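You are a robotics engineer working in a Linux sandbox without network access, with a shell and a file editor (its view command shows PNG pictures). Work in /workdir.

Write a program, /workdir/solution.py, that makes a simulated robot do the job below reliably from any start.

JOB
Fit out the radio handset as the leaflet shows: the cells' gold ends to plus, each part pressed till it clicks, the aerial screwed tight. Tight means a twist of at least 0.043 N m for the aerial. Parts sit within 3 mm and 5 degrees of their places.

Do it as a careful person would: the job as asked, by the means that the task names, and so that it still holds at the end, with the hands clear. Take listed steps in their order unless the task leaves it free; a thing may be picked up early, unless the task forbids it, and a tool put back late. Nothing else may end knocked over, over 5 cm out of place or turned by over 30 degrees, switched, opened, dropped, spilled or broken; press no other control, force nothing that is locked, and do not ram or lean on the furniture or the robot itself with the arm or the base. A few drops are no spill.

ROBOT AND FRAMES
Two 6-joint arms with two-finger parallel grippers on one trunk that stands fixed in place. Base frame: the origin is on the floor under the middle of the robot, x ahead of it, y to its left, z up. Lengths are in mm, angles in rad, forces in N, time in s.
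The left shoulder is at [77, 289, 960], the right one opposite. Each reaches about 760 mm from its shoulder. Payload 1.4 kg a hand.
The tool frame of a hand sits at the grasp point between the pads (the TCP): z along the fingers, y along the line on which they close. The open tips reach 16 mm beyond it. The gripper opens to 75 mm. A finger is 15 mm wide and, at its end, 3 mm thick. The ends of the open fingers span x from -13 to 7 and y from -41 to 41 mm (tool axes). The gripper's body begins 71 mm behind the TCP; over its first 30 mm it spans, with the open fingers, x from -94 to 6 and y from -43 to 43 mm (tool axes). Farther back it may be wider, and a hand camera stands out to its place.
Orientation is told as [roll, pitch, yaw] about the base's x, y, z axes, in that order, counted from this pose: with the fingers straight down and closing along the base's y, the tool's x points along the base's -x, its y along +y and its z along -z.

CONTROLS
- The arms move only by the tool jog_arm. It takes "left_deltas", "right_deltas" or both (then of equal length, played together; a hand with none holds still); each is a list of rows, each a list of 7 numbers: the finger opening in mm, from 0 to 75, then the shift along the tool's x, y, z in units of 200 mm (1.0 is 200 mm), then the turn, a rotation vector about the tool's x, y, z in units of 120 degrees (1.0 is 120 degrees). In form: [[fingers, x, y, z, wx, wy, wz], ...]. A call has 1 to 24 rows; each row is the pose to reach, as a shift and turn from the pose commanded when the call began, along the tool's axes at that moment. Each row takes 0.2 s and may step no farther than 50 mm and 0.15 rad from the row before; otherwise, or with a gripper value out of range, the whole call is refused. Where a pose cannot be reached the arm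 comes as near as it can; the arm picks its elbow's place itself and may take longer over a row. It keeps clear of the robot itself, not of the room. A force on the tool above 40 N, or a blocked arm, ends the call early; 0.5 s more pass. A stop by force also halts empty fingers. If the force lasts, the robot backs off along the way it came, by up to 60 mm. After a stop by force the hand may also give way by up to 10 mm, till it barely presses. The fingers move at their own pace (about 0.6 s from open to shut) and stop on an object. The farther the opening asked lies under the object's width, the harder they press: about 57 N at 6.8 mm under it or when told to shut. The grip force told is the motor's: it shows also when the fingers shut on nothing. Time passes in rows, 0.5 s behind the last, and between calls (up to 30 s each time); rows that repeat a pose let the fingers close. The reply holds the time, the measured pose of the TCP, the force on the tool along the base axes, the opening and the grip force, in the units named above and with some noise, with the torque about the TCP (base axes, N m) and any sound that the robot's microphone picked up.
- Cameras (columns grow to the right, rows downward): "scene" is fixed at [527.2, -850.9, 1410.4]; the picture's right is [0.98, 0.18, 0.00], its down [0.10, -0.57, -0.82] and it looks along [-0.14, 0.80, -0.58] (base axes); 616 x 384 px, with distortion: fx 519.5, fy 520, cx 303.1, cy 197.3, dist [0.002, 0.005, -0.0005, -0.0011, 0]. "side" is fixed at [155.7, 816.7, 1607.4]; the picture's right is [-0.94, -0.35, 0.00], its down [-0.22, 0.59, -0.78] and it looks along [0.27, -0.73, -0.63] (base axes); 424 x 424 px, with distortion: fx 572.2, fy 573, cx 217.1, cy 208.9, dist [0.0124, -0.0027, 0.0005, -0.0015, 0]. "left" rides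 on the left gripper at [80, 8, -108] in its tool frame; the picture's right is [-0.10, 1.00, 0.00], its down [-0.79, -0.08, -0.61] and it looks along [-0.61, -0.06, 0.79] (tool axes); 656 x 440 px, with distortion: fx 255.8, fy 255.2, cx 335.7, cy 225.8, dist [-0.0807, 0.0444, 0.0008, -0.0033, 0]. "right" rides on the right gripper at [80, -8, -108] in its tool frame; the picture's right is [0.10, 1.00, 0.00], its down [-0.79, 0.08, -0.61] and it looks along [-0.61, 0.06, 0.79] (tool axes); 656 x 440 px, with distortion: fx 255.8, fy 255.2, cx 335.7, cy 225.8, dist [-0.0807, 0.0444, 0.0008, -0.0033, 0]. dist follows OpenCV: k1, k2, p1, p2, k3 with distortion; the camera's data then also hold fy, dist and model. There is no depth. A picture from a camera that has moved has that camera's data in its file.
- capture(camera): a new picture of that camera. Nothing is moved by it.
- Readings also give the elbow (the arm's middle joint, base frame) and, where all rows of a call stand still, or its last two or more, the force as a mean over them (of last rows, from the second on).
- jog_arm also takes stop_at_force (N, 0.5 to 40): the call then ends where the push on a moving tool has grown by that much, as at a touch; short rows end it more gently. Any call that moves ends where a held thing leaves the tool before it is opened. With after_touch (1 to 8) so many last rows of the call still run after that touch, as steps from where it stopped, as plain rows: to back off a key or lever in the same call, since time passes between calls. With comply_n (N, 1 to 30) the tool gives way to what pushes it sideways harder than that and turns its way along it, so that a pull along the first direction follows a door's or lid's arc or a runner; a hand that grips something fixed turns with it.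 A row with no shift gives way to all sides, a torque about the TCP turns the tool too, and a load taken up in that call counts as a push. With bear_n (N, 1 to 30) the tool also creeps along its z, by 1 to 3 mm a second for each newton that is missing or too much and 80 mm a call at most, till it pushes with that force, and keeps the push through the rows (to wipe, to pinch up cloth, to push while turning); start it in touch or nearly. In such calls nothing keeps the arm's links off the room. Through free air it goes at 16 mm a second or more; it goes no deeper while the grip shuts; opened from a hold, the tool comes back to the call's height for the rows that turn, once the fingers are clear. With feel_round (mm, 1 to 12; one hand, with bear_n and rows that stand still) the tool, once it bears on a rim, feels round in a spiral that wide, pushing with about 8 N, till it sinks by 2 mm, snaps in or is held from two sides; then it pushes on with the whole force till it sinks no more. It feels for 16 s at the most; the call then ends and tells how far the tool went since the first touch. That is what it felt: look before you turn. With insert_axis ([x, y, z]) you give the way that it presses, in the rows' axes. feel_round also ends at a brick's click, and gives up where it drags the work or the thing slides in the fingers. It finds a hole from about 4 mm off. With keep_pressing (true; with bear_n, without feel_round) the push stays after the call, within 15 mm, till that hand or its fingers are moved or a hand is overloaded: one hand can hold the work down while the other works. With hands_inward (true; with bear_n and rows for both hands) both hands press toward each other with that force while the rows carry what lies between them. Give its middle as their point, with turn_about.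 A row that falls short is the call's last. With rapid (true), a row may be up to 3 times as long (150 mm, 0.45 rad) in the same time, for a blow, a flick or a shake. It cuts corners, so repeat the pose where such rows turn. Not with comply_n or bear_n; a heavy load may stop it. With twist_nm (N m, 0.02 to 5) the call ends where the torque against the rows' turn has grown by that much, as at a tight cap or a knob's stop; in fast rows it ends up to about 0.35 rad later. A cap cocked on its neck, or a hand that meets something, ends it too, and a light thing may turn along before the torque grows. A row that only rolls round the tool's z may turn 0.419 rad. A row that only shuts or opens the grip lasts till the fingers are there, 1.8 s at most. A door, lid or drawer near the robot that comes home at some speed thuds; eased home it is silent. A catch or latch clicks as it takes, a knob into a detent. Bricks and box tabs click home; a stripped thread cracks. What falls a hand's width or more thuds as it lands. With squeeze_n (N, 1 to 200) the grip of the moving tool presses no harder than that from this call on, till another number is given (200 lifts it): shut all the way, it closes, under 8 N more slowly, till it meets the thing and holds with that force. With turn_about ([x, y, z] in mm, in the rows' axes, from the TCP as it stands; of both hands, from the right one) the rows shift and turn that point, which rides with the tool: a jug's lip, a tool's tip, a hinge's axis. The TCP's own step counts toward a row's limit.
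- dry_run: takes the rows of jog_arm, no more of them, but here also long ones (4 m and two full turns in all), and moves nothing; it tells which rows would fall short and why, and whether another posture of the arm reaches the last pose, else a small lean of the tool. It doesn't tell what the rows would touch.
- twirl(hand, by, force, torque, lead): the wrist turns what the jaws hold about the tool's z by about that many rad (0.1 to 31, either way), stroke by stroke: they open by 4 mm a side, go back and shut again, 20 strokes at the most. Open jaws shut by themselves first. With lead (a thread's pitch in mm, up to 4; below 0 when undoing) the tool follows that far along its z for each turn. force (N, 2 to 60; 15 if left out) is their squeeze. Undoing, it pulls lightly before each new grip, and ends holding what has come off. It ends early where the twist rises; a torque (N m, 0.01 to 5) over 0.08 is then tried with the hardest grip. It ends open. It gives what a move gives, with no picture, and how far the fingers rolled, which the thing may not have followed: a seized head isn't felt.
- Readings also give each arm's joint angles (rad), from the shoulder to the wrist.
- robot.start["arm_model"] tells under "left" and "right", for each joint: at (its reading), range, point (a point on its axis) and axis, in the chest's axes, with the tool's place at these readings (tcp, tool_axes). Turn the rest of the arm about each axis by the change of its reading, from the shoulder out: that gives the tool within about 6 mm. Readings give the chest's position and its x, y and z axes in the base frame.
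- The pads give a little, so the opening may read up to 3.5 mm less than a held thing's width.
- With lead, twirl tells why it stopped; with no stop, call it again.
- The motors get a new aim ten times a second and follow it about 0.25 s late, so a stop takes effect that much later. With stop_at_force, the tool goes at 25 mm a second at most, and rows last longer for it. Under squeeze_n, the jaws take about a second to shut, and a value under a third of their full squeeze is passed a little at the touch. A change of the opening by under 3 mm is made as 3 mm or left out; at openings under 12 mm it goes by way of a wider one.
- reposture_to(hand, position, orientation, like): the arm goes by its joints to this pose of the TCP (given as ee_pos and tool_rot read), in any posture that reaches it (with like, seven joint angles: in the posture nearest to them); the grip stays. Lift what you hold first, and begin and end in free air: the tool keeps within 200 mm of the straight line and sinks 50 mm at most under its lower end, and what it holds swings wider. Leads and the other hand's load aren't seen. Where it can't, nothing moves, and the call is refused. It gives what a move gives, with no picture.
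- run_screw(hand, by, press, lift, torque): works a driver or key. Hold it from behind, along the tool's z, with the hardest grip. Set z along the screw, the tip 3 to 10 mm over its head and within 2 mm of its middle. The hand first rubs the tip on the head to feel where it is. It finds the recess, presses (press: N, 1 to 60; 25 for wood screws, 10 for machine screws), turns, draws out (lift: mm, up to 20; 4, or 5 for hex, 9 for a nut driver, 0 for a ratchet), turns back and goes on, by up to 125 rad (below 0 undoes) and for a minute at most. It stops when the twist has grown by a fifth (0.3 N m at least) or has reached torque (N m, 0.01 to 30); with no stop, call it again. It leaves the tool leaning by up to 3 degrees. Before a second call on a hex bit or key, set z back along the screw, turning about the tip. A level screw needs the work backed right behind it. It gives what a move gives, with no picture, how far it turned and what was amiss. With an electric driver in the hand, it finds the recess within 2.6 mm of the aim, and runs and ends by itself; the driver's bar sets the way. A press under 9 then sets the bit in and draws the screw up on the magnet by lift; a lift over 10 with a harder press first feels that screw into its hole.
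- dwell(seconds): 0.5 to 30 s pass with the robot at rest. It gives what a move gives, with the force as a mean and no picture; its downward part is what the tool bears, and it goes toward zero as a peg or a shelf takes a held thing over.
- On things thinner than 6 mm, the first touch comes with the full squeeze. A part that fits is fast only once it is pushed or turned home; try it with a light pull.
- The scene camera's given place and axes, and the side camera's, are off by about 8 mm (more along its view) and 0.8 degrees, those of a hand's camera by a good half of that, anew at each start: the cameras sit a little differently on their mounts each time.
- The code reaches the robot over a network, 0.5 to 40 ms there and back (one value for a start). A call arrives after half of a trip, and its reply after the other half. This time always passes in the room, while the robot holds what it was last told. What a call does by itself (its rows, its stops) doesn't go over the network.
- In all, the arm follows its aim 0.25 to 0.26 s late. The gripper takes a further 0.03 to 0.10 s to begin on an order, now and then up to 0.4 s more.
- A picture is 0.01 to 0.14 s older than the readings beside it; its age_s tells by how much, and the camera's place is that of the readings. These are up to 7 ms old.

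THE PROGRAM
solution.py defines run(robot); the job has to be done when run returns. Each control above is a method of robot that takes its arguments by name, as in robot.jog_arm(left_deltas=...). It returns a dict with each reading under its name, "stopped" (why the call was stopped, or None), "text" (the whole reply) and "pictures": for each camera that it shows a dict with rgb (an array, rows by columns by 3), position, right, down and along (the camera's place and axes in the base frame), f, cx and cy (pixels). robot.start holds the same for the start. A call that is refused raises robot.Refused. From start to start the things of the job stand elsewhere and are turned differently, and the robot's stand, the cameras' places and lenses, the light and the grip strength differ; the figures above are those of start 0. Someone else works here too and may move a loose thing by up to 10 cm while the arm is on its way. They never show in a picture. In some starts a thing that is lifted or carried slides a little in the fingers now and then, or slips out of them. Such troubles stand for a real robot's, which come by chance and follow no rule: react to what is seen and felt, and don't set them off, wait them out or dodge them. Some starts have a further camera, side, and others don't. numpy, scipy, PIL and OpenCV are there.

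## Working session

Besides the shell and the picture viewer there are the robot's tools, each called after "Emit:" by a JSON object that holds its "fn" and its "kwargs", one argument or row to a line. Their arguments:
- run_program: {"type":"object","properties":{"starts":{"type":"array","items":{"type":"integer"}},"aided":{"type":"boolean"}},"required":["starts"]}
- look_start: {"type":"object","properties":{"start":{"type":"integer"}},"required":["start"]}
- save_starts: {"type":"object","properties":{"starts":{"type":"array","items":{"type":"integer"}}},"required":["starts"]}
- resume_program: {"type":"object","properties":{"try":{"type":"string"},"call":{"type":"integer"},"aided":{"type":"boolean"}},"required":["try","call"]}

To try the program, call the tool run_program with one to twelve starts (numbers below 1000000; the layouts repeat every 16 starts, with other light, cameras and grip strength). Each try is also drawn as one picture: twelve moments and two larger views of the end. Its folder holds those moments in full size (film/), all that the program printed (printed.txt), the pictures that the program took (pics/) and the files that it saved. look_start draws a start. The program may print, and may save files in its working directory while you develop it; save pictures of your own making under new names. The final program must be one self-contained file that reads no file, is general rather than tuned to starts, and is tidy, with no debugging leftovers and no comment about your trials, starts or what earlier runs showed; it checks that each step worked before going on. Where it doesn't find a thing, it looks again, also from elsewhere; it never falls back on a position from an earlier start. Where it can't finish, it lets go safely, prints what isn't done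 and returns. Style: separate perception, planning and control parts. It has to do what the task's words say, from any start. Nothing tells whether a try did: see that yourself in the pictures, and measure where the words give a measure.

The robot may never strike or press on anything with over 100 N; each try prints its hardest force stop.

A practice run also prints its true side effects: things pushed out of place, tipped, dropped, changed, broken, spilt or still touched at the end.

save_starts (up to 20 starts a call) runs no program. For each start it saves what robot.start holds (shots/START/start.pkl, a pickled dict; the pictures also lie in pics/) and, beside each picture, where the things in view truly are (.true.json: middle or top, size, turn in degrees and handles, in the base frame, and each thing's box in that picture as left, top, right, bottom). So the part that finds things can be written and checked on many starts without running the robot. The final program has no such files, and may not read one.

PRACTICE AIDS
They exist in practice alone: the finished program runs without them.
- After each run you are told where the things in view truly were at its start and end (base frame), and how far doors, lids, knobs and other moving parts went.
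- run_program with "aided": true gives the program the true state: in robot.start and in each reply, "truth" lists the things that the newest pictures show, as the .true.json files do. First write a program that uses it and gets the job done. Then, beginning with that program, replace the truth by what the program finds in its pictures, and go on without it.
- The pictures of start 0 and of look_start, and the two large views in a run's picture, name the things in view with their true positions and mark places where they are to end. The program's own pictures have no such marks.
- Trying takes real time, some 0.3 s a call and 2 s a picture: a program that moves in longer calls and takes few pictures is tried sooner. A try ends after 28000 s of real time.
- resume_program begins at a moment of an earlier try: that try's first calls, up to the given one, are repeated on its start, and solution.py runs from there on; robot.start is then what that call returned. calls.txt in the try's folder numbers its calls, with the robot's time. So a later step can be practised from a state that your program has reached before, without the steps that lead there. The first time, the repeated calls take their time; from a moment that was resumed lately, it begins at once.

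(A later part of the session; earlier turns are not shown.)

```bash
cd /workdir && ls runs/048_start86 | head -20 && grep -v 'held False\|handset moved\|path\| trim \|fits\|\[d' runs/048_start86/log.txt | cut -c1-220 | head -230
```

```text
calls.txt
d001_part.jpg
d001_part.pkl
d002_part.jpg
d002_part.pkl
d003_part.jpg
d003_part.pkl
d004_part.jpg
d004_part.pkl
d005_held.jpg
d005_held.pkl
d006_held.jpg
d006_held.pkl
d007_held.jpg
d007_held.pkl
d008_part.jpg
d008_part.pkl
d009_part.jpg
d009_part.pkl
d010_held.jpg
calibrated 24 misfit 1.04 [530.1 129.7 738.8] 90.33489177606963 [True, True]
  found cell [([520.0, -234.0, 746.0], 0.77), ([697.0, -33.0, 746.0], 0.59)]
  found cover [([679.0, 86.0, 750.0], 0.96)]
  found crystal [([442.0, 66.0, 743.0], 0.99)]
  found red knob [([435.0, 198.0, 749.0], 1.0)]
  found blue knob [([491.0, -165.0, 749.0], 1.0)]
  found aerial [([591.0, -48.0, 797.0], 0.97)]
  @73 
  take first cell right cost 12.6 lean 22 skew -0.6 opening 51 [ 520.0 -233.7  745.5]
    part [ 0.6 -2.2  0.8 -0.0 -0.0  0.0]
    part [ 0.0 -0.8  0.5  0.1  0.0 -0.1]
    width 12.9 of 14.0 [-0.6 -0.5  1.2 -0.0  0.0  0.0]
  @81 
  take first cell right cost 7.7 lean 22 skew 0.0 opening 34 [ 519.1 -236.9  746.8]
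    part [ 0.3  0.6  0.4  0.1  0.0 -0.5]
    part [ 0.3  1.1 -0.9 -0.0  0.0  0.2]
    width 12.6 of 14.0 [ 0.9  0.6 -1.9  0.2  0.3  0.2]
  @89 
  deliver first cell seat lean 42 [532.2 121.5 795.6]
    in -1 [ 3.5  0.4  6.4 -0.1  0.1 -0.0] [-0.7  0.1  1.5] w 12.6 
    3.5 [-0.5  0.4 -0.2 -0.3 -0.2  0.0] [ 6.7  7.1 -0.7] w 12.6 
    -2.0 [-0.4  0.3 -0.7 -0.5 -0.4  0.1] [3.6 5.0 0.8] w 12.6 
  @103 
  poke first cell left 0.0 lean 0
    8 [-0.8 -0.3  3.8] [ 1.8 -1.5  6.9] 
    14 [-0.3  1.9 -0.2] [ 0.2 -0.1 10.8] 
    20 [ 0.8  2.9 -5.7] [ 2.7  0.6 18.7] snap
FITTED first cell clock 266.4
  @125 
  take second cell left cost 26.2 lean 50 skew 0.0 opening 26 [696.8 -32.9 745.7]
    part [-0.4 -0.9  2.2 -0.1 -0.3 -0.4]
    part None
    width 12.6 of 14.0 [-2.1 -0.5 -1.1  0.1 -0.2  0.1]
  @137 
  deliver second cell relay lean 47 [618.5 228.5 760.6]
  @147 
  take second cell left cost 5.4 lean 21 skew 0.0 opening 26 [631.0 200.0 745.8]
    part [ 0.0  1.9  1.0 -0.0 -0.0  2.3]
    part [-0.1 -0.2  0.1  0.0  0.0 -0.1]
    width 12.6 of 14.0 [-0.0  0.7 -0.7 -0.2  0.1  0.2]
  @156 
  deliver second cell seat lean -6 [566.4 132.3 799.5]
    in 1 [-3.5 -0.8  3.9 -0.1  0.2 -0.1] [-0.3 -0.6  1.5] w 12.6 
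    3.5 [-2.0 -1.1  2.6 -0.5  0.6 -0.0] [ 8.8 -3.8 -0.3] w 12.6 
    -2.0 [-1.6 -1.3  1.3 -0.5  0.8 -0.1] [ 5.9 -1.7  5.7] w 12.6 
   STOP [[191, 1121, 903, 1086, 1475, 1796], [191, 1121, 903, 1086, 1475, 1796], [191, 1121, 903, 1086, 1475, 1796]] [ 207.6 1092.4  890.1 1075.8 1445.7 1815.3] {'left hand out of reach, approached as far as the arm can'
  @167 
  poke second cell left 0.0 lean -8
    8 [ -4.7 -15.7  -1.5] [0.1 0.8 8.4] 
    14 [ -2.9 -16.9  -6.2] [-1.9 -0.9 15.9] 
  @193 
  poke second cell left 17.0 lean -8
    8 [ -1.1 -12.5  -3.9] [-0.4  1.5  8.5] 
    14 [ -0.9 -11.5  -6.8] [-2.8  0.6 17.2] 
  @219 
  poke second cell left -17.0 lean -8
    8 [-4.1 -7.8  9.4] [-1.0  1.4 15.9] 
    14 [-2.7 -7.4  7.2] [ 0.0  1.1 21.1] 
    20 [-1.1 -4.2  0.6] [-1.8 -0.9 26.8] 
    25 [-0.2 -2.5 -8.2] [-3.2 -1.2 34.6] 
  @249 
  poke second cell left 0.0 lean -8
    8 [ -1.2 -10.7   0.1] [-0.2 -0.2  8.1] 
    14 [ -0.9 -12.9  -7.3] [ 3.0 -1.0 13.3] 
  @276 
  TROUBLE: takes it out again
  @276 
  take second cell left cost 2.6 lean -8 skew 0.0 opening 34 [566.7 129.3 785.1]
    part None
    part None
    part None
    part None
    part None
    width 16.2 of 14.0 [-1.4  5.6  4.2 -0.1  1.0 -0.7]
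  TROUBLE the fingers did not close squarely on the second cell clock 643.4
FITTED second cell clock 648.2
  @303 
  take cover left cost 18.3 lean 35 skew 0.0 opening 75 [679.4  85.6 750.0]
    part [ 2.0  0.0  0.1 -0.0 -0.0 -0.1]
    part [ 1.6  3.9 -0.4  0.0 -0.0  0.6]
    part [ 1.4  2.3 -0.4  0.0 -0.0 -0.7]
    part [-0.7 -3.2 -0.1 -0.0 -0.0 -0.5]
    width 64.2 of 64.8 [10.3  1.8  4.9 -0.6  0.5 -1.1]
  @325 
  deliver cover seat lean 34 [516.7 129.7 790.4]
    held None [0.0 0.0 0.0] [0.0 0.0 0.0] w 64.2
    held None [0.0 0.0 0.0] [0.0 0.0 0.0] w 64.5
    trimmed [ 2.6  0.7 13.0] [-17.7   5.7   1.9] [-0.9 -0.4  6.3] w 64.2 
    lowered [ 2.7 -0.4 14.6] [-19.5   6.4   2.0] [-4.0 -0.1  9.0] w 64.2 
    sunk [ 2.8 -9.3 16.7] [-25.1   7.9   2.7] [-11.6   2.8  14.5] w 64.2 
    try [0.0 0.0] sight [-0.1 -1.0] height 16.7
FITTED cover clock 760.6
  @356 
  take crystal left cost 15.4 lean -30 skew -0.3 opening 43 [441.8  65.6 742.8]
    part None
    part None
    part None
  TROUBLE the crystal is not where it was clock 783.5
  @368 
  look round 0
  found crystal [([426.0, 68.0, 743.0], 1.0)]
  found red knob [([427.0, 199.0, 749.0], 1.0)]
  found blue knob [([491.0, -165.0, 749.0], 1.0)]
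  found aerial [([590.0, -48.0, 797.0], 0.97)]
  @398 
  take crystal left cost 11.0 lean 38 skew 0.0 opening 36 [426.1  68.4 742.9]
    part [ 1.0  0.7 -0.2  0.1 -0.0  0.4]
    part [ 0.3  2.9 -1.6  0.2 -0.1  0.3]
    width 14.7 of 16.0 [-0.1  6.8  0.8 -0.3  1.1 -0.2]
  @410 
  deliver crystal relay lean -53 [529.2 130.7 818.1]
  @422 
  take crystal left cost 1.3 lean 7 skew 0.0 opening 36 [530.7 141.4 803.3]
    part [ 0.9  3.0 -0.1  0.1 -0.1 -1.5]
    part [-0.7  1.6 -0.2 -0.0 -0.0  1.3]
    part [-0.2  0.6 -0.1 -0.0 -0.0  0.7]
    part [-0.3 -0.3 -0.3 -0.0 -0.1  0.8]
    width 15.0 of 16.0 [ 1.4  3.0 10.9  0.2  0.1  0.6]
  @447 
  deliver crystal relay lean 7 [449.2   9.3 757.1]
   STOP [[601, 1140, 1163, 873, 1682, 1421], [601, 1140, 1163, 873, 1682, 1421], [601, 1140, 1163, 873, 1682, 1421]] [ 599.6 1000.1 1216.4  832.4 1670.7 1414.4] {'left hand out of reach, approached as far as the arm can'
  @458 
  take crystal left cost 1.3 lean 7 skew 0.0 opening 36 [448.4  10.7 750.8]
    part [-1.6 -0.1 -0.2  0.1 -0.1  1.4]
    part [-3.1  3.5 -0.5  0.1 -0.0  0.5]
    part [-2.7  2.7 -0.5  0.1 -0.0  0.5]
    part [-3.7  3.3 -0.5  0.0 -0.1  0.2]
    width 15.3 of 16.0 [ 1.3  0.3 11.3  2.1 -0.1 -0.3]
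  @479 
  deliver crystal relay lean 7 [449.2   9.2 756.6]
  @490 
  take crystal left cost 1.3 lean 7 skew 0.0 opening 36 [447.7  10.0 750.8]
    part [ 7.7 -5.5 -0.1  0.0 -0.1  2.0]
    part None
    part None
    part None
    width 15.3 of 16.0 [ 1.7  8.0 13.2  0.7  0.0 -0.0]
  @511 
  deliver crystal relay lean 7 [449.6   9.6 755.4]
  @522 
  take crystal left cost 1.3 lean 7 skew 0.0 opening 36 [447.9   8.6 750.8]
    part [ 6.1 -1.2 -0.1  0.0 -0.1  2.4]
    part None
    part None
    part None
    width 15.0 of 16.0 [ 1.9  7.0 13.7  0.1 -0.1 -0.3]
  @543 
  deliver crystal relay lean 7 [450.1  10.1 755.6]
  @554 
  take crystal left cost 1.3 lean 7 skew 0.0 opening 36 [444.8  11.1 750.8]
    part [ 5.5 -1.9 -0.2  0.0 -0.1  1.6]
    part [-5.2  3.1 -0.9  0.1 -0.0  1.5]
    part None
    part None
    width 15.0 of 16.0 [ 2.3  2.8 12.4  0.0  0.1 -0.3]
  @575 
  deliver crystal relay lean 7 [450.6  11.4 755.8]
  @587 
  take crystal left cost 1.3 lean 7 skew 0.0 opening 36 [452.0  17.0 750.8]
    part [ 5.8 -3.2 -0.1 -0.1 -0.0 -1.8]
    part None
    part None
    part None
    width 15.0 of 16.0 [10.4 -5.9 11.9 -0.0  2.5  0.2]
    held True [ 0.1  0.0 -0.8] [ 0.0 -3.8 -0.0] w 15.0
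  @608 
  deliver crystal relay lean 1 [443.5   3.5 754.8]
   STOP [[594, 1120, 984, 1058, 1599, 1393], [605, 995, 1096, 971, 1626, 1359], [605, 995, 1096, 971, 1626, 1359], [594, 1030, 1119, 950, 1607, 1376], [591, 1084, 1057, 999, 1598, 1389], [588, 1138, 995, 1048, 1590, 1402
  TROUBLE the left arm stopped: stopped in row 8 (left hand): the force on the tool passed its limit at 40 N (the readings are from after the stop); the commanded pose is now the measured one clock 1285.9
  @616 
  deliver crystal relay lean 1 [453.5  18.6 754.9]
  @628 
  take crystal left cost 1.3 lean 7 skew 0.0 opening 36 [456.3  12.4 750.8]
    part [-1.3 -0.3 -0.1 -0.1  0.0  1.2]
    part None
    part None
    part None
    width 15.0 of 16.0 [ 6.9 -3.4 10.4  5.8  3.2 -0.8]
  @649 
  deliver crystal relay lean 4 [452.7  16.4 756.4]
  @660 
  take crystal left cost 1.3 lean 7 skew 0.0 opening 36 [452.3   8.9 750.8]
    part [ 0.1  1.2 -0.2 -0.1  0.0  0.9]
    part None
    part None
    part None
    width 15.3 of 16.0 [ 1.5 -2.0  7.4  4.6  1.5 -0.6]
  @681 
  deliver crystal relay lean 5 [451.0  12.5 759.5]
  @692 
  take crystal left cost 1.3 lean 7 skew 0.0 opening 36 [452.5   7.9 750.8]
    part [-0.8  0.4 -0.2 -0.1 -0.0  1.5]
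    part None
    part None
    width 15.0 of 16.0 [-0.3  1.9  1.8  3.4  1.2 -0.3]
  @708 
  deliver crystal seat lean 5 [475.5  97.7 800.3]
    trimmed [ 7.7 17.8 20.4] [ 7.0 -3.3  0.2] [-0.1 -0.1  0.1] w 15.0 
    lowered [10.4 23.9  2.6] [ 9.0 -4.2  0.1] [-3.3  2.2  0.9] w 15.0 
    sunk [ 9.5 25.0 -1.7] [ 9.0 -4.1 -0.1] [-0.2 -0.3  0.5] w 15.0 
    try [0.0 0.0] sight [-0.1 -1.0] height -1.7
    trimmed [ 5.4 10.6 20.8] [ 4.5 -3.1  0.0] [-0.7  0.1 -0.1] w 15.0 
    lowered [ 8.4 17.1  1.9] [ 6.6 -4.1  0.0] [-3.2  2.8  1.2] w 15.0 
    sunk [ 6.8 17.9 -0.2] [ 6.7 -4.1 -0.2] [0.0 0.3 3.1] w 15.0 
    try [-0.5 -0.5] sight [-0.1 -1.0] height -0.2
    trimmed [-0.0  0.5 24.3] [ 3.4 -2.0 -0.1] [-0.2  0.4 -0.0] w 15.0 
    lowered [2.7 6.2 7.2] [ 5.5 -2.9 -0.1] [-6.3  3.0  1.9] w 15.0 
    sunk [2.4 5.0 6.9] [ 5.2 -2.9 -0.1] [ 5.7 -2.6  9.1] w 15.0 
    try [-0.8 -0.8] sight [-0.1 -1.0] height 6.9
    trimmed [-0.8 -1.2 23.2] [ 2.0 -1.6 -0.1] [0.2 0.0 0.2] w 15.0 
    lowered [1.6 4.6 7.0] [ 3.9 -2.4 -0.1] [-1.6  0.8  2.6] w 15.0 
    sunk [2.1 3.4 6.7] [ 3.7 -2.4  0.0] [ 6.3 -1.5  9.7] w 15.0 
    try [-0.9 -0.9] sight [-0.1 -1.0] height 6.7
    trimmed [-2.2 -3.8 23.2] [ 0.9 -1.3 -0.1] [-3.3  1.5  0.0] w 15.0 
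    lowered [0.3 1.3 6.4] [ 2.7 -2.1 -0.1] [-3.0  0.2  1.7] w 15.0 
    sunk [-0.9  1.1  0.3] [ 2.4 -1.8  0.1] [ 1.4 -0.1  2.7] w 15.0 
    try [-1.0 -1.0] sight [-0.1 -1.0] height 0.3
    10 [-0.9  0.7 -1.9] [ 2.3 -1.8  0.1] [-1.6  0.5  8.8] w 15.0 snap
FITTED crystal clock 1728.8
  @835 
  take red knob left cost 1.3 lean -7 skew 0.0 opening 38 [427.2 199.3 749.0]
    part None
    part None
    part None
  TROUBLE the red knob is not where it was clock 1741.5
  @846 
  look round 0
  found red knob [([436.0, 147.0, 749.0], 1.0)]
  found blue knob [([491.0, -166.0, 749.0], 1.0)]
  found aerial [([591.0, -49.0, 797.0], 0.82)]
```

```bash
cd /workdir && cat src/31_clearance.py src/32_holds.py
```

```text
# ======================================================================================
# Planning: the things on the table, and how near the arm comes to them
# ======================================================================================

HANDSET_BODY = ((-85, 85), (-56, 56), (0, FACE))
# spans of what stands on the face: socket, boss, stud, and on each side stick, bay wall and cell clips
HANDSET_SOLIDS = ([((-51.5, -28.5), (33.5, 48.5), (FACE, 38)), ((-9, 9), (31, 49), (FACE, 34)),
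                   ((-3, 3), (37, 43), (FACE, 42))]
                  + [span for x in (-1, 1) for span in (
                      ((60 * x - 11, 60 * x + 11), (-19, 3), (FACE, 37)),
                      ((60 * x - 3, 60 * x + 3), (-11, -5), (FACE, 54)),
                      ((28 * x - 2, 28 * x + 2), (-45, 3), (FACE, 46)),
                      ((18.5 * x - 3, 18.5 * x + 3), (-46, 4), (FACE, 40)),
                      ((10 * x - 1.5, 10 * x + 1.5), (-28.5, -13.5), (FACE, 41)))])
# the coloured patches of the face
HANDSET_PATCHES = [("dark", block((-29.5, 29.5), (-46, 4), (FACE, 46))),
                   ("dark", block((-51.5, -28.5), (33.5, 48.5), (FACE, 38))),
                   ("dark", lathe((FACE, 9), (34, 9)) + (0, 40, 0))] + [
    patch for colour, middle in RINGS.items()
    for patch in ((colour, lathe((0, RING_RADIUS)) + middle), ("dark", lathe((0, 15), (12, 4)) + middle))]
DARKS = {"dark", "black", "green"}
LEAFLET_WIDTH = 440.0


class Part:
    """A part of the job: its seat in the handset's frame, and where it lies while it is loose.

    travel is its way from the seat's mouth to home; once within entered mm of home it is inside. The hand has
    to be able to bring it to one of its stops: cells go in aslant, and a push does the last few mm."""

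    def __init__(self, name, kind, seat, travel, entered):
        self.name, self.kind, self.seat, self.travel, self.entered = name, kind, seat, travel, entered
        self.stops = (shift(z=6.6) @ seat @ turn(Y, np.array([0.245, -0.245])) if kind is CELL
                      else shift(z=0.25 * travel) @ seat[None])
        self.pose, self.in_way_of, self.seated, self.fitted, self.attempts = None, None, False, False, 0

    def set_in(self):
        """Notes that the part is in its seat, and that no attempt has yet been made to get it home."""
        self.seated, self.attempts = True, 0


def job_parts():
    """The parts in the leaflet's order."""
    return [Part("first cell", CELL, shift(-0.3, -6, 41), 12.0, 4.5),
            Part("second cell", CELL, shift(-0.3, -36, 41), 12.0, 4.5),
            Part("cover", COVER, shift(0, -21, 41.25), 17.0, 8.0),
            Part("crystal", CRYSTAL, shift(-40, 41, 42), 8.0, 4.5),
            Part("red knob", RED_KNOB, shift(-60, -8, 54.1), 10.0, 5.0),
            Part("blue knob", BLUE_KNOB, shift(60, -8, 54.1), 10.0, 5.0),
            Part("aerial", AERIAL, shift(0, 40, 84), 8.0, 5.3)]


class World:
    """What is known about the table, and the poses of each tool at which something went wrong."""

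    def __init__(self, handset):
        self.handset, self.table, self.parts = handset, handset[2, 3], job_parts()
        self.holder, self.leaflet, self.clutter, self.feet, self.ground = None, None, [], [], np.zeros((0, 3))
        self.mishaps = {side: [] for side in SIDES}

    @property
    def levels(self):
        return self.table, self.table + 2 * HOLDER.half[2]

    def place_of(self, part):
        return self.handset @ part.seat if part.seated else part.pose

    def first_to_move(self, part):
        """Of the parts that are in another's way the nearest to the robot, or else the given part."""
        hindering = [other for other in self.parts if other.in_way_of is not None and other.pose is not None]
        return min(hindering, key=lambda other: other.pose[0, 3], default=part)

    def others(self, *parts):
        return [(other.kind, self.place_of(other)) for other in self.parts
                if other not in parts and self.place_of(other) is not None]

    def boxes(self, *without):
        boxes = [spanned(self.handset, *spans) for spans in [HANDSET_BODY] + HANDSET_SOLIDS] + self.clutter
        if self.leaflet is not None:
            boxes.append(self.leaflet)
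        if self.holder is not None:
            boxes += [Box(self.holder, HOLDER.half), spanned(self.holder, (-27, 27), (-48, 48), (0, 15))]
        return boxes + [Box(T, kind.half) for kind, T in self.others(*without)]

    def take_stock(self, views, rng, leniency=0.0):
        """Finds the loose parts and what else is in the way."""
        for kind in dict.fromkeys(part.kind for part in self.parts):
            parts = [part for part in self.parts if part.kind is kind]
            loose, seats = [part for part in parts if not part.seated], [self.place_of(p) for p in parts if p.seated]
            found = find_parts(views, kind, self.levels, (0.45 if kind is CELL else 0.62) - leniency) if loose else []
            #D if loose: log("  found", kind.name, [(np.round(T[:3, 3]).tolist(), round(float(m), 2)) for T, m in found])
            found = [T for T, _ in found if all(np.linalg.norm((T - seat)[:3, 3]) > 13 for seat in seats)]
            found = sorted(found[:len(loose)], key=lambda T: T[0, 3])
            found += [part.pose for part in loose if part.pose is not None and self.on_handset(part.pose)]
            for part, T in zip(loose, found + [None] * len(loose)):
                part.pose = T
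        if holders := find_parts(views, HOLDER, self.levels):
            self.holder = holders[0][0]
        if self.leaflet is None and (box := find_leaflet(views, self.table, rng)):
            self.feet += list(apply(box.pose, block((-1, 1), (-1,), (1,)) * box.half))
            self.leaflet = box._replace(half=box.half + max(45.0, LEAFLET_WIDTH - 2 * box.half[0]) * X)
        self.clutter = []
        self.feet += [corner for box in self.boxes() if box is not self.leaflet
                      for corner in apply(box.pose, block(*[(-1, 1)] * 3) * box.half)]
        self.ground = find_ground(views, self.table, np.array(self.feet))
        self.clutter = find_clutter(views, self.table, self.boxes())

    def isolate(self, view, part, T):
        """The view, blind to the solids that may hide a part at pose T or look like it."""
        solids = [(colour, apply(self.handset, points)) for colour, points in HANDSET_PATCHES]
        solids += [(colour, apply(place, points)) for kind, place in self.others(part)
                   for colour, points in kind.pieces]
        eye, foot = view.pose[:3, 3], part.kind.foot(T)
        before = [points for _, points in solids if points[:, 2].max() > foot
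                  and np.linalg.norm(points.mean(0) - eye) < np.linalg.norm(T[:3, 3] - eye)]
        return view.hide(before, [(own, [points for colour, points in solids if colour == own or {own, colour} <= DARKS])
                                  for own, _ in part.kind.pieces if own])

    def on_handset(self, T):
        return bool(within(T[:3, 3], [spanned(self.handset, *HANDSET_BODY[:2], (FACE, 150))], 0.0))


def finger_balls():
    """Centres and radii of balls that fill the finger on the tool's +y side, y counted from its pad."""
    balls = []
    for z in (13.8, 10.0, 5.5, 0.0, -7.0, -16.0, -27.0, -41.0, -58.0):
        back, front, thick = (np.interp(-z, -FINGER[:, 0], column) for column in FINGER[:, 1:].T)
        balls += [(x, thick / 2, z, thick / 2) for x in np.linspace(back + thick / 2, front - thick / 2, 4)]
    return np.array(balls)


FINGER_BALLS = finger_balls()
# the gripper's body, its motor, and its camera on a stalk
BODY_BALLS = np.array([(x, y, -86, 20) for x in (-8, -44, -80) for y in (-32, 0, 32)]
                      + [(-44, 0, -125, 38), (-44, 0, -166, 42), (88, -7, -118, 17), (88, 7, -118, 17)]
                      + [(x, 0, -120, 12) for x in (8, 33, 58)])


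def hand_balls(opening):
    finger = FINGER_BALLS + (0, opening / 2, 0, 0)
    return np.vstack([finger, finger * (1, -1, 1, 1), BODY_BALLS])


def part_balls(kind, T):
    """Balls that fill a part at pose T."""
    radius = min(kind.half.min(), 8.0)
    spots = block(*(np.linspace(radius - half, half - radius, int(half / radius + 0.5)) for half in kind.half))
    return np.column_stack([apply(T, spots), np.full(len(spots), radius)])


def arm_balls(model, q, balls):
    """Centres and radii of balls that ride with the tool, and of some along the forearm."""
    frames = [model.base @ frame for frame in link_poses(model.side, q)]
    elbow, knuckle, wrist = (frame[..., :3, 3] for frame in frames[2:5])
    links = np.stack([wrist, knuckle, (2 * knuckle + elbow) / 3, (knuckle + 2 * elbow) / 3], -2)
    return np.concatenate([apply(frames[-1], balls[:, :3]), links], -2), np.append(balls[:, 3], [45, 45, 55, 55])


def robot_boxes(side):
    """Boxes round the trunk's beam and round the parked hand of the other arm."""
    return [spanned(np.eye(4), (-155, 155), (-400, 400), (700, 895)),
            spanned(park_pose(side) @ shift(y=-2 * park_pose(side)[1, 3]), (-100, 110), (-60, 60), (-230, 20))]


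def clearance(centres, radii, boxes, most=40.0):
    """For each set of balls the least distance to any of the boxes."""
    least = np.full(centres.shape[:-2], most)
    low, high = (centres - radii[:, None]).min(-2), (centres + radii[:, None]).max(-2)
    for box in boxes:
        extent = np.abs(box.pose[:3, :3]) @ box.half + most
        near = ((low < box.pose[:3, 3] + extent) & (high > box.pose[:3, 3] - extent)).all(-1)
        beyond = np.abs(apply(inverse(box.pose), centres[near])) - box.half
        distance = np.sqrt((np.maximum(beyond, 0) ** 2).sum(-1)) + np.minimum(beyond.max(-1), 0) - radii
        least[near] = np.minimum(least[near], distance.min(-1))
    return least


def height_over(centres, radii, level):
    return (centres[..., 2] - radii).min(-1) - level


def outward(side, T):
    """The level direction from an arm's foot to a pose."""
    return unit((T[..., :3, 3] - ARM_BASE * (1, SIDES[side], 1)) * (1, 1, 0))


def raised(model, T, height):
    """Tool poses with the fingertips so much higher, leaning outward as far as the arm needs to reach them."""
    tips, axis = shift(z=height) @ T @ pose(position=TIP_MIDDLE), np.cross(outward(model.side, T), Z)
    poses = np.array([pose((turn(axis, lean) @ T)[..., :3, :3], tips[..., :3, 3]) @ pose(position=-TIP_MIDDLE)
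                      for lean in np.arange(0, 0.7, 0.08)])
    best = np.minimum(model.room(model.solve(poses)), 0.05).argmax(0)
    return np.take_along_axis(poses, best[None, ..., None, None], 0)[0]


def free_path(model, start, goal, balls, world, boxes):
    """Joint angles of a low way from start to goal that keeps clear of the boxes, or None."""
    def stations(q, steps):
        T = model.tool(q)
        out = outward(model.side, T)
        aside = pose(position=np.array(steps) @ (-out, np.cross(Z, out))) @ T
        qs = model.solve(raised(model, aside[:, None], np.array([0, 20, 40, 65, 95, 135, 190]))).reshape(-1, 6)
        return np.vstack([q, qs[1:][model.room(qs[1:]) > 0.03]])

    def gaps(way):
        centres, radii = arm_balls(model, way, balls)
        return (np.minimum(clearance(centres, radii, boxes), height_over(centres, radii, world.table)),
                centres[..., :len(balls), 2].min(-1) - world.table)

    def cost(a, b, count):
        a, b = np.broadcast_arrays(a, b)
        way = np.linspace(a, b, count, axis=-2)
        gap, rise = gaps(way)
        wanted = np.minimum(*(end_gap + 0.3 * np.linalg.norm((way - end) * LEVERS, axis=-1)
                              for end, end_gap in zip((start, goal), end_gaps)))
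        lack = np.maximum(np.minimum(wanted, 20.0) - gap, 0).max(-1)
        return np.linalg.norm((b - a) * LEVERS, axis=-1) * (1 + rise.mean(-1) / 200) + 60 * lack + 1e4 * (lack > 9)

    boxes = boxes + robot_boxes(model.side)
    end_gaps, count = gaps(np.array([start, goal]))[0], int(np.linalg.norm((goal - start) * LEVERS) / 35) + 5
    for steps in ([(0, 0), (50, 0), (120, 0)], block((0, 60), (0, -60, 60))):
        first, last = stations(start, steps), stations(goal, steps)
        total = cost(start, first, 8)[:, None] + cost(first[:, None], last, count) + cost(last, goal, 8)
        i, j = np.unravel_index(total.argmin(), total.shape)
        if total[i, j] < 1e4:
            return np.array([first[i], last[j], goal])
    return None


# ======================================================================================
# Planning: how to hold a part, and by way of which resting places it gets to its seat
# ======================================================================================

# the tool's pose in the part's frame, the width between the pads, and what speaks against it
Hold = collections.namedtuple("Hold", "tool width cost")
# how a part is to be taken; with a skew the closing fingers first turn it by that angle
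Grip = collections.namedtuple("Grip", "cost side hold tool skew")
WIDE_OPEN = 75.0
FINGER_GAP = 6.0
RELAY_COST = 6.0
HOPELESS = 1e3
AERIAL_GRIP = np.array([0.0, 0.0, -33.0])
TURN_STEP, LONGEST_STROKE, SCREW_OPENING = np.radians(7.5), 13, 28.0


def tip_pose(spot, heading, lean, depth=0.0):
    """Tool pose whose fingertips reach so many mm beyond a spot."""
    return hand_pose(spot, heading, lean) @ pose(position=depth * Z - TIP_MIDDLE)


def pinches(width, headings, leans, spots, depths, cost=0.0):
    """Holds for all of these headings, leans, spots and depths; the earlier depths are the better."""
    return [Hold(tip_pose(spot, heading, lean, depth), width, cost + 0.4 * rank)
            for heading in np.radians(headings) for lean in np.radians(leans)
            for spot in spots for rank, depth in enumerate(depths)]


def aerial_pinches(leans, spare=0.0):
    """Holds on the aerial's base, as deep as they may be if its top is to stay so many mm more off the palm."""
    depths = np.minimum(5.0, 74 - spare - (AERIAL.half[2] - AERIAL_GRIP[2]) * np.cos(np.radians(leans)))
    return [Hold(tip_pose(AERIAL_GRIP, 0.0, lean, depth), 14.5, 0.1 * (5 - depth))
            for lean, depth in zip(np.radians(leans), depths)]


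def turns_about(axis, count):
    return turn(axis, np.linspace(0, 2 * np.pi, count, endpoint=False))


SOME_LEAN, FAR_LEAN = np.arange(-30, 46, 7.5), np.arange(20, 51, 5)
KNOB_HOLDS = pinches(17.5, [0], np.arange(-180, 180, 7.5), [(0, 0, 6.5)], [7, 3.5])
HOLDS = {
    CELL: (pinches(14, [0, 180], SOME_LEAN, [(0, 0, 0)], [4.5, 3, 2])
           + pinches(14, [0, 180], FAR_LEAN, [(-17, 0, 0), (17, 0, 0)], [3], 4.0)
           + pinches(14, [0, 180], [35, 40, 44, 47, 50], [(-21, 0, 0), (21, 0, 0)], [2, 0], 7.0)
           + pinches(50, [90, 270], [0], [(0, 0, 0)], [3, 1.5], 2.0)),
    COVER: (pinches(53.8, [0, 180], SOME_LEAN, [(0, 0, 3)], [7])
            + pinches(64.8, [90, 270], SOME_LEAN, [(0, 0, 3)], [7], 0.4)
            + pinches(53.8, [0, 180], FAR_LEAN, [(-22, 0, 4), (22, 0, 4)], [5], 4.0)
            + pinches(64.8, [90, 270], FAR_LEAN, [(0, -17, 4), (0, 17, 4)], [5], 4.0)
            + pinches(53.8, [0, 180], FAR_LEAN[2:], [(-29, 0, 6), (29, 0, 6)], [4], 7.0)
            + pinches(64.8, [90, 270], FAR_LEAN[2:], [(0, -23, 6), (0, 23, 6)], [4], 7.0)),
    CRYSTAL: (pinches(16, [90], np.arange(-90, 90, 7.5), [(0, 0, 6)], [4, 2, 0])
              + pinches(16, [90], [-50, -45, -41], [(0, 0, 6)], [-2.5], 3.0)
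              + [hold._replace(tool=turn(X, np.pi / 2) @ hold.tool)
                 for hold in pinches(24, [0], SOME_LEAN, [(0, 0, 0)], [2, 0], 1.0)
                 + pinches(24, [0], [40, 45, 49], [(-2, 0, 0)], [-2.5], 4.0)]),
    RED_KNOB: KNOB_HOLDS,
    BLUE_KNOB: KNOB_HOLDS,
    AERIAL: aerial_pinches(np.r_[-135:-44:7.5, 22.5:136:7.5]),
}
SCREW_HOLDS = aerial_pinches([28, 34, 40, 46], 2.0)
# the turns of a part that make no difference to it
SYMMETRIES = {
    CELL: turns_about(X, 36),
    COVER: turns_about(Z, 2),
    CRYSTAL: np.concatenate([turns_about(Z, 2), turns_about(Z, 2) @ turn(X, np.pi)]),
    RED_KNOB: turns_about(Z, 36),
    BLUE_KNOB: turns_about(Z, 36),
    AERIAL: turns_about(Z, 36),
}


def pose_costs(model, tools, opening, world, boxes):
    """What speaks against bringing the tool down to each of these poses. Where the hand banks, its lower finger may
    brush the table till it shuts."""
    costs = np.full(tools.shape[:-2], HOPELESS)
    slant, bank = np.pi - tilt_of(tools), np.abs(tools[..., 2, 1])
    usable = (slant < 1.1) & (bank < 0.36)
    q = model.solve(tools[usable])
    room = np.minimum(model.room(q), model.room(model.solve(shift(z=25) @ tools[usable] @ shift(z=3))) + 0.02)
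    centres, radii = arm_balls(model, q[room > 0.06], hand_balls(opening))
    usable[usable], room = room > 0.06, room[room > 0.06]
    radii = radii + np.clip(0.5 * (radii - 2.5), 0, 4)
    gap = np.minimum(clearance(centres, radii, boxes + robot_boxes(model.side), 5.0),
                     3 * (height_over(centres, radii, world.table) + FINGER_GAP * bank[usable]) + 0.5)
    costs[usable] = np.where(gap > 0, 0.1 / (room - 0.03) + 1.5 * slant[usable] ** 2 + 8 * bank[usable]
                             + 1.5 / (np.abs(gap) + 0.5), HOPELESS)
    for T in world.mishaps[model.side]:
        apart = tools[usable] - T
        costs[usable] += 2.5 * ((np.linalg.norm(apart[:, :2, 3], axis=1) < 30)
                                & (np.linalg.norm(apart[:, :3, :3], axis=(1, 2)) < 0.45))
    return costs


def skewed_width(width, skew):
    """How far the fingers have to open for a part that lies askew between them."""
    return width / np.cos(skew) + 20 * np.abs(np.tan(skew))


def squared(held, planned):
    """A part's pose in the tool frame once the pads have centred it and lined it up as in the planned pose."""
    swing = untwist(held @ inverse(planned))[4]
    return shift(held[0, 3], planned[1, 3], held[2, 3]) @ turn(Y, swing) @ pose(planned[:3, :3])


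def resting_places(world, part, count=6):
    """Poses in which a part may be put down for a new grip, on free spots between the other things."""
    kind, spots = part.kind, world.ground
    if part.in_way_of is not None:
        spots = spots[np.linalg.norm(spots - part.in_way_of, axis=1) > 220]
    gap = clearance(spots[:, None] + 8 * Z, np.array([np.linalg.norm(kind.half[:2])]), world.boxes(part),
                    max(50.0, 2 * kind.half[2]))
    spots, gap = spots[gap > 14], gap[gap > 14]
    stretch = np.linalg.norm(spots[:, None, :2] - ARM_BASE[:2] * ((1, 1), (1, -1)), axis=-1)
    to_seat = np.linalg.norm(spots - (world.handset @ part.seat)[:3, 3], axis=1)
    worth = gap - np.maximum(stretch - 480, 0) @ (0.15, 0.15) - np.maximum(stretch.min(1) - 480, 0) - 0.05 * to_seat
    chosen = []
    while len(chosen) < count and len(spots):
        chosen.append(spots[worth.argmax()])
        keep = np.linalg.norm(spots - chosen[-1], axis=1) > 60
        spots, worth = spots[keep], worth[keep]
    if kind is CRYSTAL:
        chosen += [apply(T, other.half * Z) for other, T in world.others(part) if other is COVER]
    if kind.axis is Z:
        rests = [kind.rests[0]] + [T @ kind.rests[2] for T in turns_about(Z, 8) if kind is not AERIAL]
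    else:
        headings = turn(Z, np.radians(np.arange(0, 360 if kind is CELL else 180, 22.5)))
        rests = [T @ rest for T in headings for rest in kind.rests[:2]]
    return np.array([pose(position=spot) @ rest for spot in chosen for rest in rests]).reshape(-1, 4, 4)


class Route:
    """The cheapest series of grips that brings a loose part to its seat, as if the things that are ignored were gone.
    A part that is in another's way goes to a resting place first."""

    def __init__(self, models, world, part, *ignored):
        self.models, self.world, self.part = models, world, part
        self.holds, self.boxes = HOLDS[part.kind], world.boxes(part, *ignored)
        self.hold_cost = np.array([hold.cost for hold in self.holds])
        self.out_of_turn = 0.0 if part.in_way_of is None else HOPELESS

    def costs(self, side, places, holds, play=2 * FINGER_GAP, skew=0.0):
        """For each place and hold: the least cost over the part's symmetries, and the tool's pose for it."""
        if len(places) > 1 and len(places) * len(holds) > 500:
            halves = [self.costs(side, half, holds, play, skew) for half in np.array_split(places, 2)]
            return tuple(map(np.concatenate, zip(*halves)))
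        tools = places[:, None, None] @ SYMMETRIES[self.part.kind] @ np.array([hold.tool for hold in holds])[:, None]
        if skew:
            tools = about(apply(tools, TIP_MIDDLE[None])[..., 0, :], skew) @ tools
        costs, widths = np.full(tools.shape[:3], HOPELESS), skewed_width(np.array([hold.width for hold in holds]), skew)
        for width in set(widths[widths < WIDE_OPEN - FINGER_GAP]):
            costs[:, widths == width] = pose_costs(self.models[side], tools[:, widths == width],
                                                   min(width + play, WIDE_OPEN), self.world, self.boxes)
        return costs.min(-1), np.take_along_axis(tools, costs.argmin(-1)[..., None, None, None], 2)[:, :, 0]

    def seating(self, side, holds):
        """For each hold the cost of bringing the part to its best stop, and the tool's pose there."""
        costs, tools = self.costs(side, self.world.handset @ self.part.stops, holds, 5.0)
        off_centre = np.array([hold.cost > 3 for hold in holds])
        grazing_view = np.maximum(-tools[..., 2, 0] - 0.55, 0)
        costs = 1.5 * costs + 8 * off_centre + 30 * grazing_view
        return costs.min(0), tools[costs.argmin(0), np.arange(len(holds))]

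    def seat_cost(self):
        return {side: self.seating(side, self.holds)[0] for side in self.models}

    def relays(self):
        """Resting places, what it costs to go on from each, and each arm's costs for each hold there."""
        places = resting_places(self.world, self.part)
        costs = {side: self.costs(side, places, self.holds)[0] for side in self.models}
        onward = np.full(len(places), HOPELESS)
        for _ in range(3):
            onward = RELAY_COST + np.min([(costs[side] + self.hold_cost + self.finish(side, costs, onward)).min(1)
                                          for side in costs], 0)
        return places, onward, costs

    def finish(self, side, costs, onward, toll=0.0):
        """For each hold the cost of going on, to a resting place or, with a toll, to the seat."""
        return np.minimum(self.seat_cost[side] + toll, (costs[side] + onward[:, None]).min(0, initial=HOPELESS))

    def grips(self, skew, finish):
        """Each arm's best way to take the part."""
        for side in self.models:
            (costs,), (tools,) = self.costs(side, self.part.pose[None], self.holds, skew=skew)
            costs = costs + self.hold_cost + finish[side] + 8 * abs(skew)
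            best = costs.argmin()
            yield Grip(costs[best], side, self.holds[best], tools[best], skew)

    def grip(self):
        """How best to take the part where it lies; None if there is no way."""
        cost = operator.attrgetter("cost")
        best = min(self.grips(0.0, self.seat_cost), key=cost)
        if best.cost + self.out_of_turn > RELAY_COST + 5:
            _, onward, costs = self.relays
            finish = {side: self.finish(side, costs, onward, self.out_of_turn) for side in self.models}
            best = min((grip for skew in (0.0, -0.3, 0.3, -0.6, 0.6) for grip in self.grips(skew, finish)), key=cost)
        return best if best.cost < HOPELESS else None

    def relay(self, side, hold):
        """The cost of putting the part down from this hold on the best resting place, and the tool's pose there."""
        places, onward, _ = self.relays
        # as a last resort it is let go just over the table, turned as it hangs
        kind, hanging = self.part.kind, pose(FINGERS_DOWN @ hold.tool[:3, :3].T)
        spots = np.unique(places[:, :2, 3].round(), axis=0)
        drops = shift(*spots.T, self.world.table - kind.foot(hanging) + np.array([[3.0], [9.0]])) @ hanging
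        costs, tools = self.costs(side, np.concatenate([places, *drops]), [hold], 8.0)
        costs = costs[:, 0] + np.append(np.minimum(onward, 100.0), np.repeat([400.0, 450.0], len(spots)))
        return min(zip(costs, tools[:, 0]), key=operator.itemgetter(0), default=(HOPELESS, None))

    def destination(self, side, hold, trusted=True):
        """Whether the part in this hold goes to its seat now, and the tool's pose; None if it can go nowhere.
        A hold that is not trusted is changed for another if that can be done."""
        (cost,), (tool,) = self.seating(side, [hold])
        options = [(cost + self.out_of_turn + (0 if trusted else 0.3 * HOPELESS), tool, True)]
        if options[0][0] > RELAY_COST + 4:
            options.append((*self.relay(side, hold), False))
        cost, tool, seats = min(options, key=operator.itemgetter(0))
        return (seats, tool) if cost < HOPELESS else None


def hindrance(models, world, part):
    """The loose part but for which a part could be brought to its seat, if there is one."""
    loose = [other for other in world.parts if other is not part and not other.seated and other.pose is not None]
    return next((other for other in loose if np.linalg.norm((other.pose - part.pose)[:2, 3]) < 220
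                 and Route(models, world, part, other).grip()), None)


def lookouts(model, world, T, opening):
    """A pose over tool pose T, and then those farther back along the camera's line of sight that are free."""
    over = raised(model, T, 35)
    back = unit((over @ model.mount)[:3, 3] - apply(T, TIP_MIDDLE))
    farther = raised(model, pose(position=np.outer((45, 100), back)) @ over, 0)
    return [over, *farther[pose_costs(model, farther, opening, world, world.boxes()) < HOPELESS]]


def widest_opening(model, grip, world, boxes):
    """The opening for the way down to a grip: as much play round the part as its neighbours allow."""
    width = skewed_width(grip.hold.width, grip.skew)
    openings = np.minimum(width + 2 * FINGER_GAP + np.array([8.0, 4.0, 0.0]), WIDE_OPEN)
    costs = [pose_costs(model, grip.tool[None], opening, world, boxes)[0] for opening in openings]
    return next(opening for opening, cost in zip(openings, costs) if cost < costs[-1] + 0.3)


def plan_poke(models, world, part, spot, opening):
    """The arm and the tool's pose, in the handset's frame, to press on a spot of a seated part, and the
    fingertips' lowest point; None if there is no way. A cell is straddled, since tips would slide off it."""
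    headings = np.arange(0, 360, 180 if opening else 15)
    headings, leans, banks = np.radians(block(headings, np.arange(-22.5, 46, 7.5), (0, -7, 7, -13, 13, -19, 19))).T
    points = np.column_stack([TIP_MIDDLE[0] + 5.5 * np.sign(leans), 0 * leans, TIP + 0 * leans])
    core = pose(position=spot - part.kind.half[2] * Z * bool(opening)) @ turn(Z, headings)
    tools = core @ turn(X, banks) @ inverse(core) @ hand_pose(spot, headings, leans) @ pose(position=-points)
    costs = {side: pose_costs(model, world.handset @ shift(z=2) @ tools, opening, world, world.boxes(part))
             + 2 * np.abs(leans) for side, model in models.items()}
    side = min(costs, key=lambda side: costs[side].min())
    best = costs[side].argmin()
    return (side, tools[best], points[best]) if costs[side][best] < HOPELESS else None


def next_aim(sight, misses):
    """Where to aim a part, from its seat's middle, after misses that each hold an aim and where the part came
    down on the rim. The seat's place is least sure along the camera's line of sight."""
    spots = block(*[np.linspace(-5, 5, 41)] * 2)
    odds = (1 + (spots @ sight / 2.0) ** 2 + (spots @ (-sight[1], sight[0]) / 1.5) ** 2) ** -2
    for _, landing in misses:
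        odds *= 1 - 0.82 * np.exp(-(np.linalg.norm(spots - landing, axis=1) / 1.25) ** 4)
    drift = sum(np.clip(landing - aim, -1.5, 1.5) for aim, landing in misses) / (len(misses) + 2)
    return spots[ndimage.gaussian_filter(odds.reshape(41, 41), 3.0).argmax()] - drift


def best_stroke(model, world, part, tool):
    """Of the turns of a tool pose about the aerial's axis, the one from which the hand can turn on clockwise
    the best: that pose, the angle of the stroke and its worth."""
    tools = about((world.handset @ part.seat)[:3, 3], np.arange(0, 2 * np.pi - 0.01, TURN_STEP)) @ tool
    costs = pose_costs(model, shift(z=1.0) @ tools, SCREW_OPENING, world, world.boxes(part))
    ahead = np.array([np.roll(costs, step) for step in range(LONGEST_STROKE + 1)])
    open_way = np.cumprod(ahead < 8.0, 0)
    steps = open_way.sum(0) - 1
    worth = steps - 2 * (ahead * open_way).sum(0) / np.maximum(steps + 1, 1)
    best = np.where(steps < 0, -costs - HOPELESS, worth).argmax()
    return tools[best], max(steps[best], 0) * TURN_STEP, worth[best]


def plan_stroke(models, world, part):
    """The arm, the tool's first pose in the handset's frame and the angle of the best stroke for screwing
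    the aerial in; None if there is none."""
    options = [(side, *best_stroke(models[side], world, part, world.handset @ shift(z=1.0) @ part.seat @ hold.tool))
               for side in models for hold in SCREW_HOLDS]
    options = [option for option in options if option[2] > 0.35]
    if not options:
        return None
    side, tool, angle, _ = max(options, key=operator.itemgetter(3))
    return side, inverse(world.handset) @ tool, angle
```

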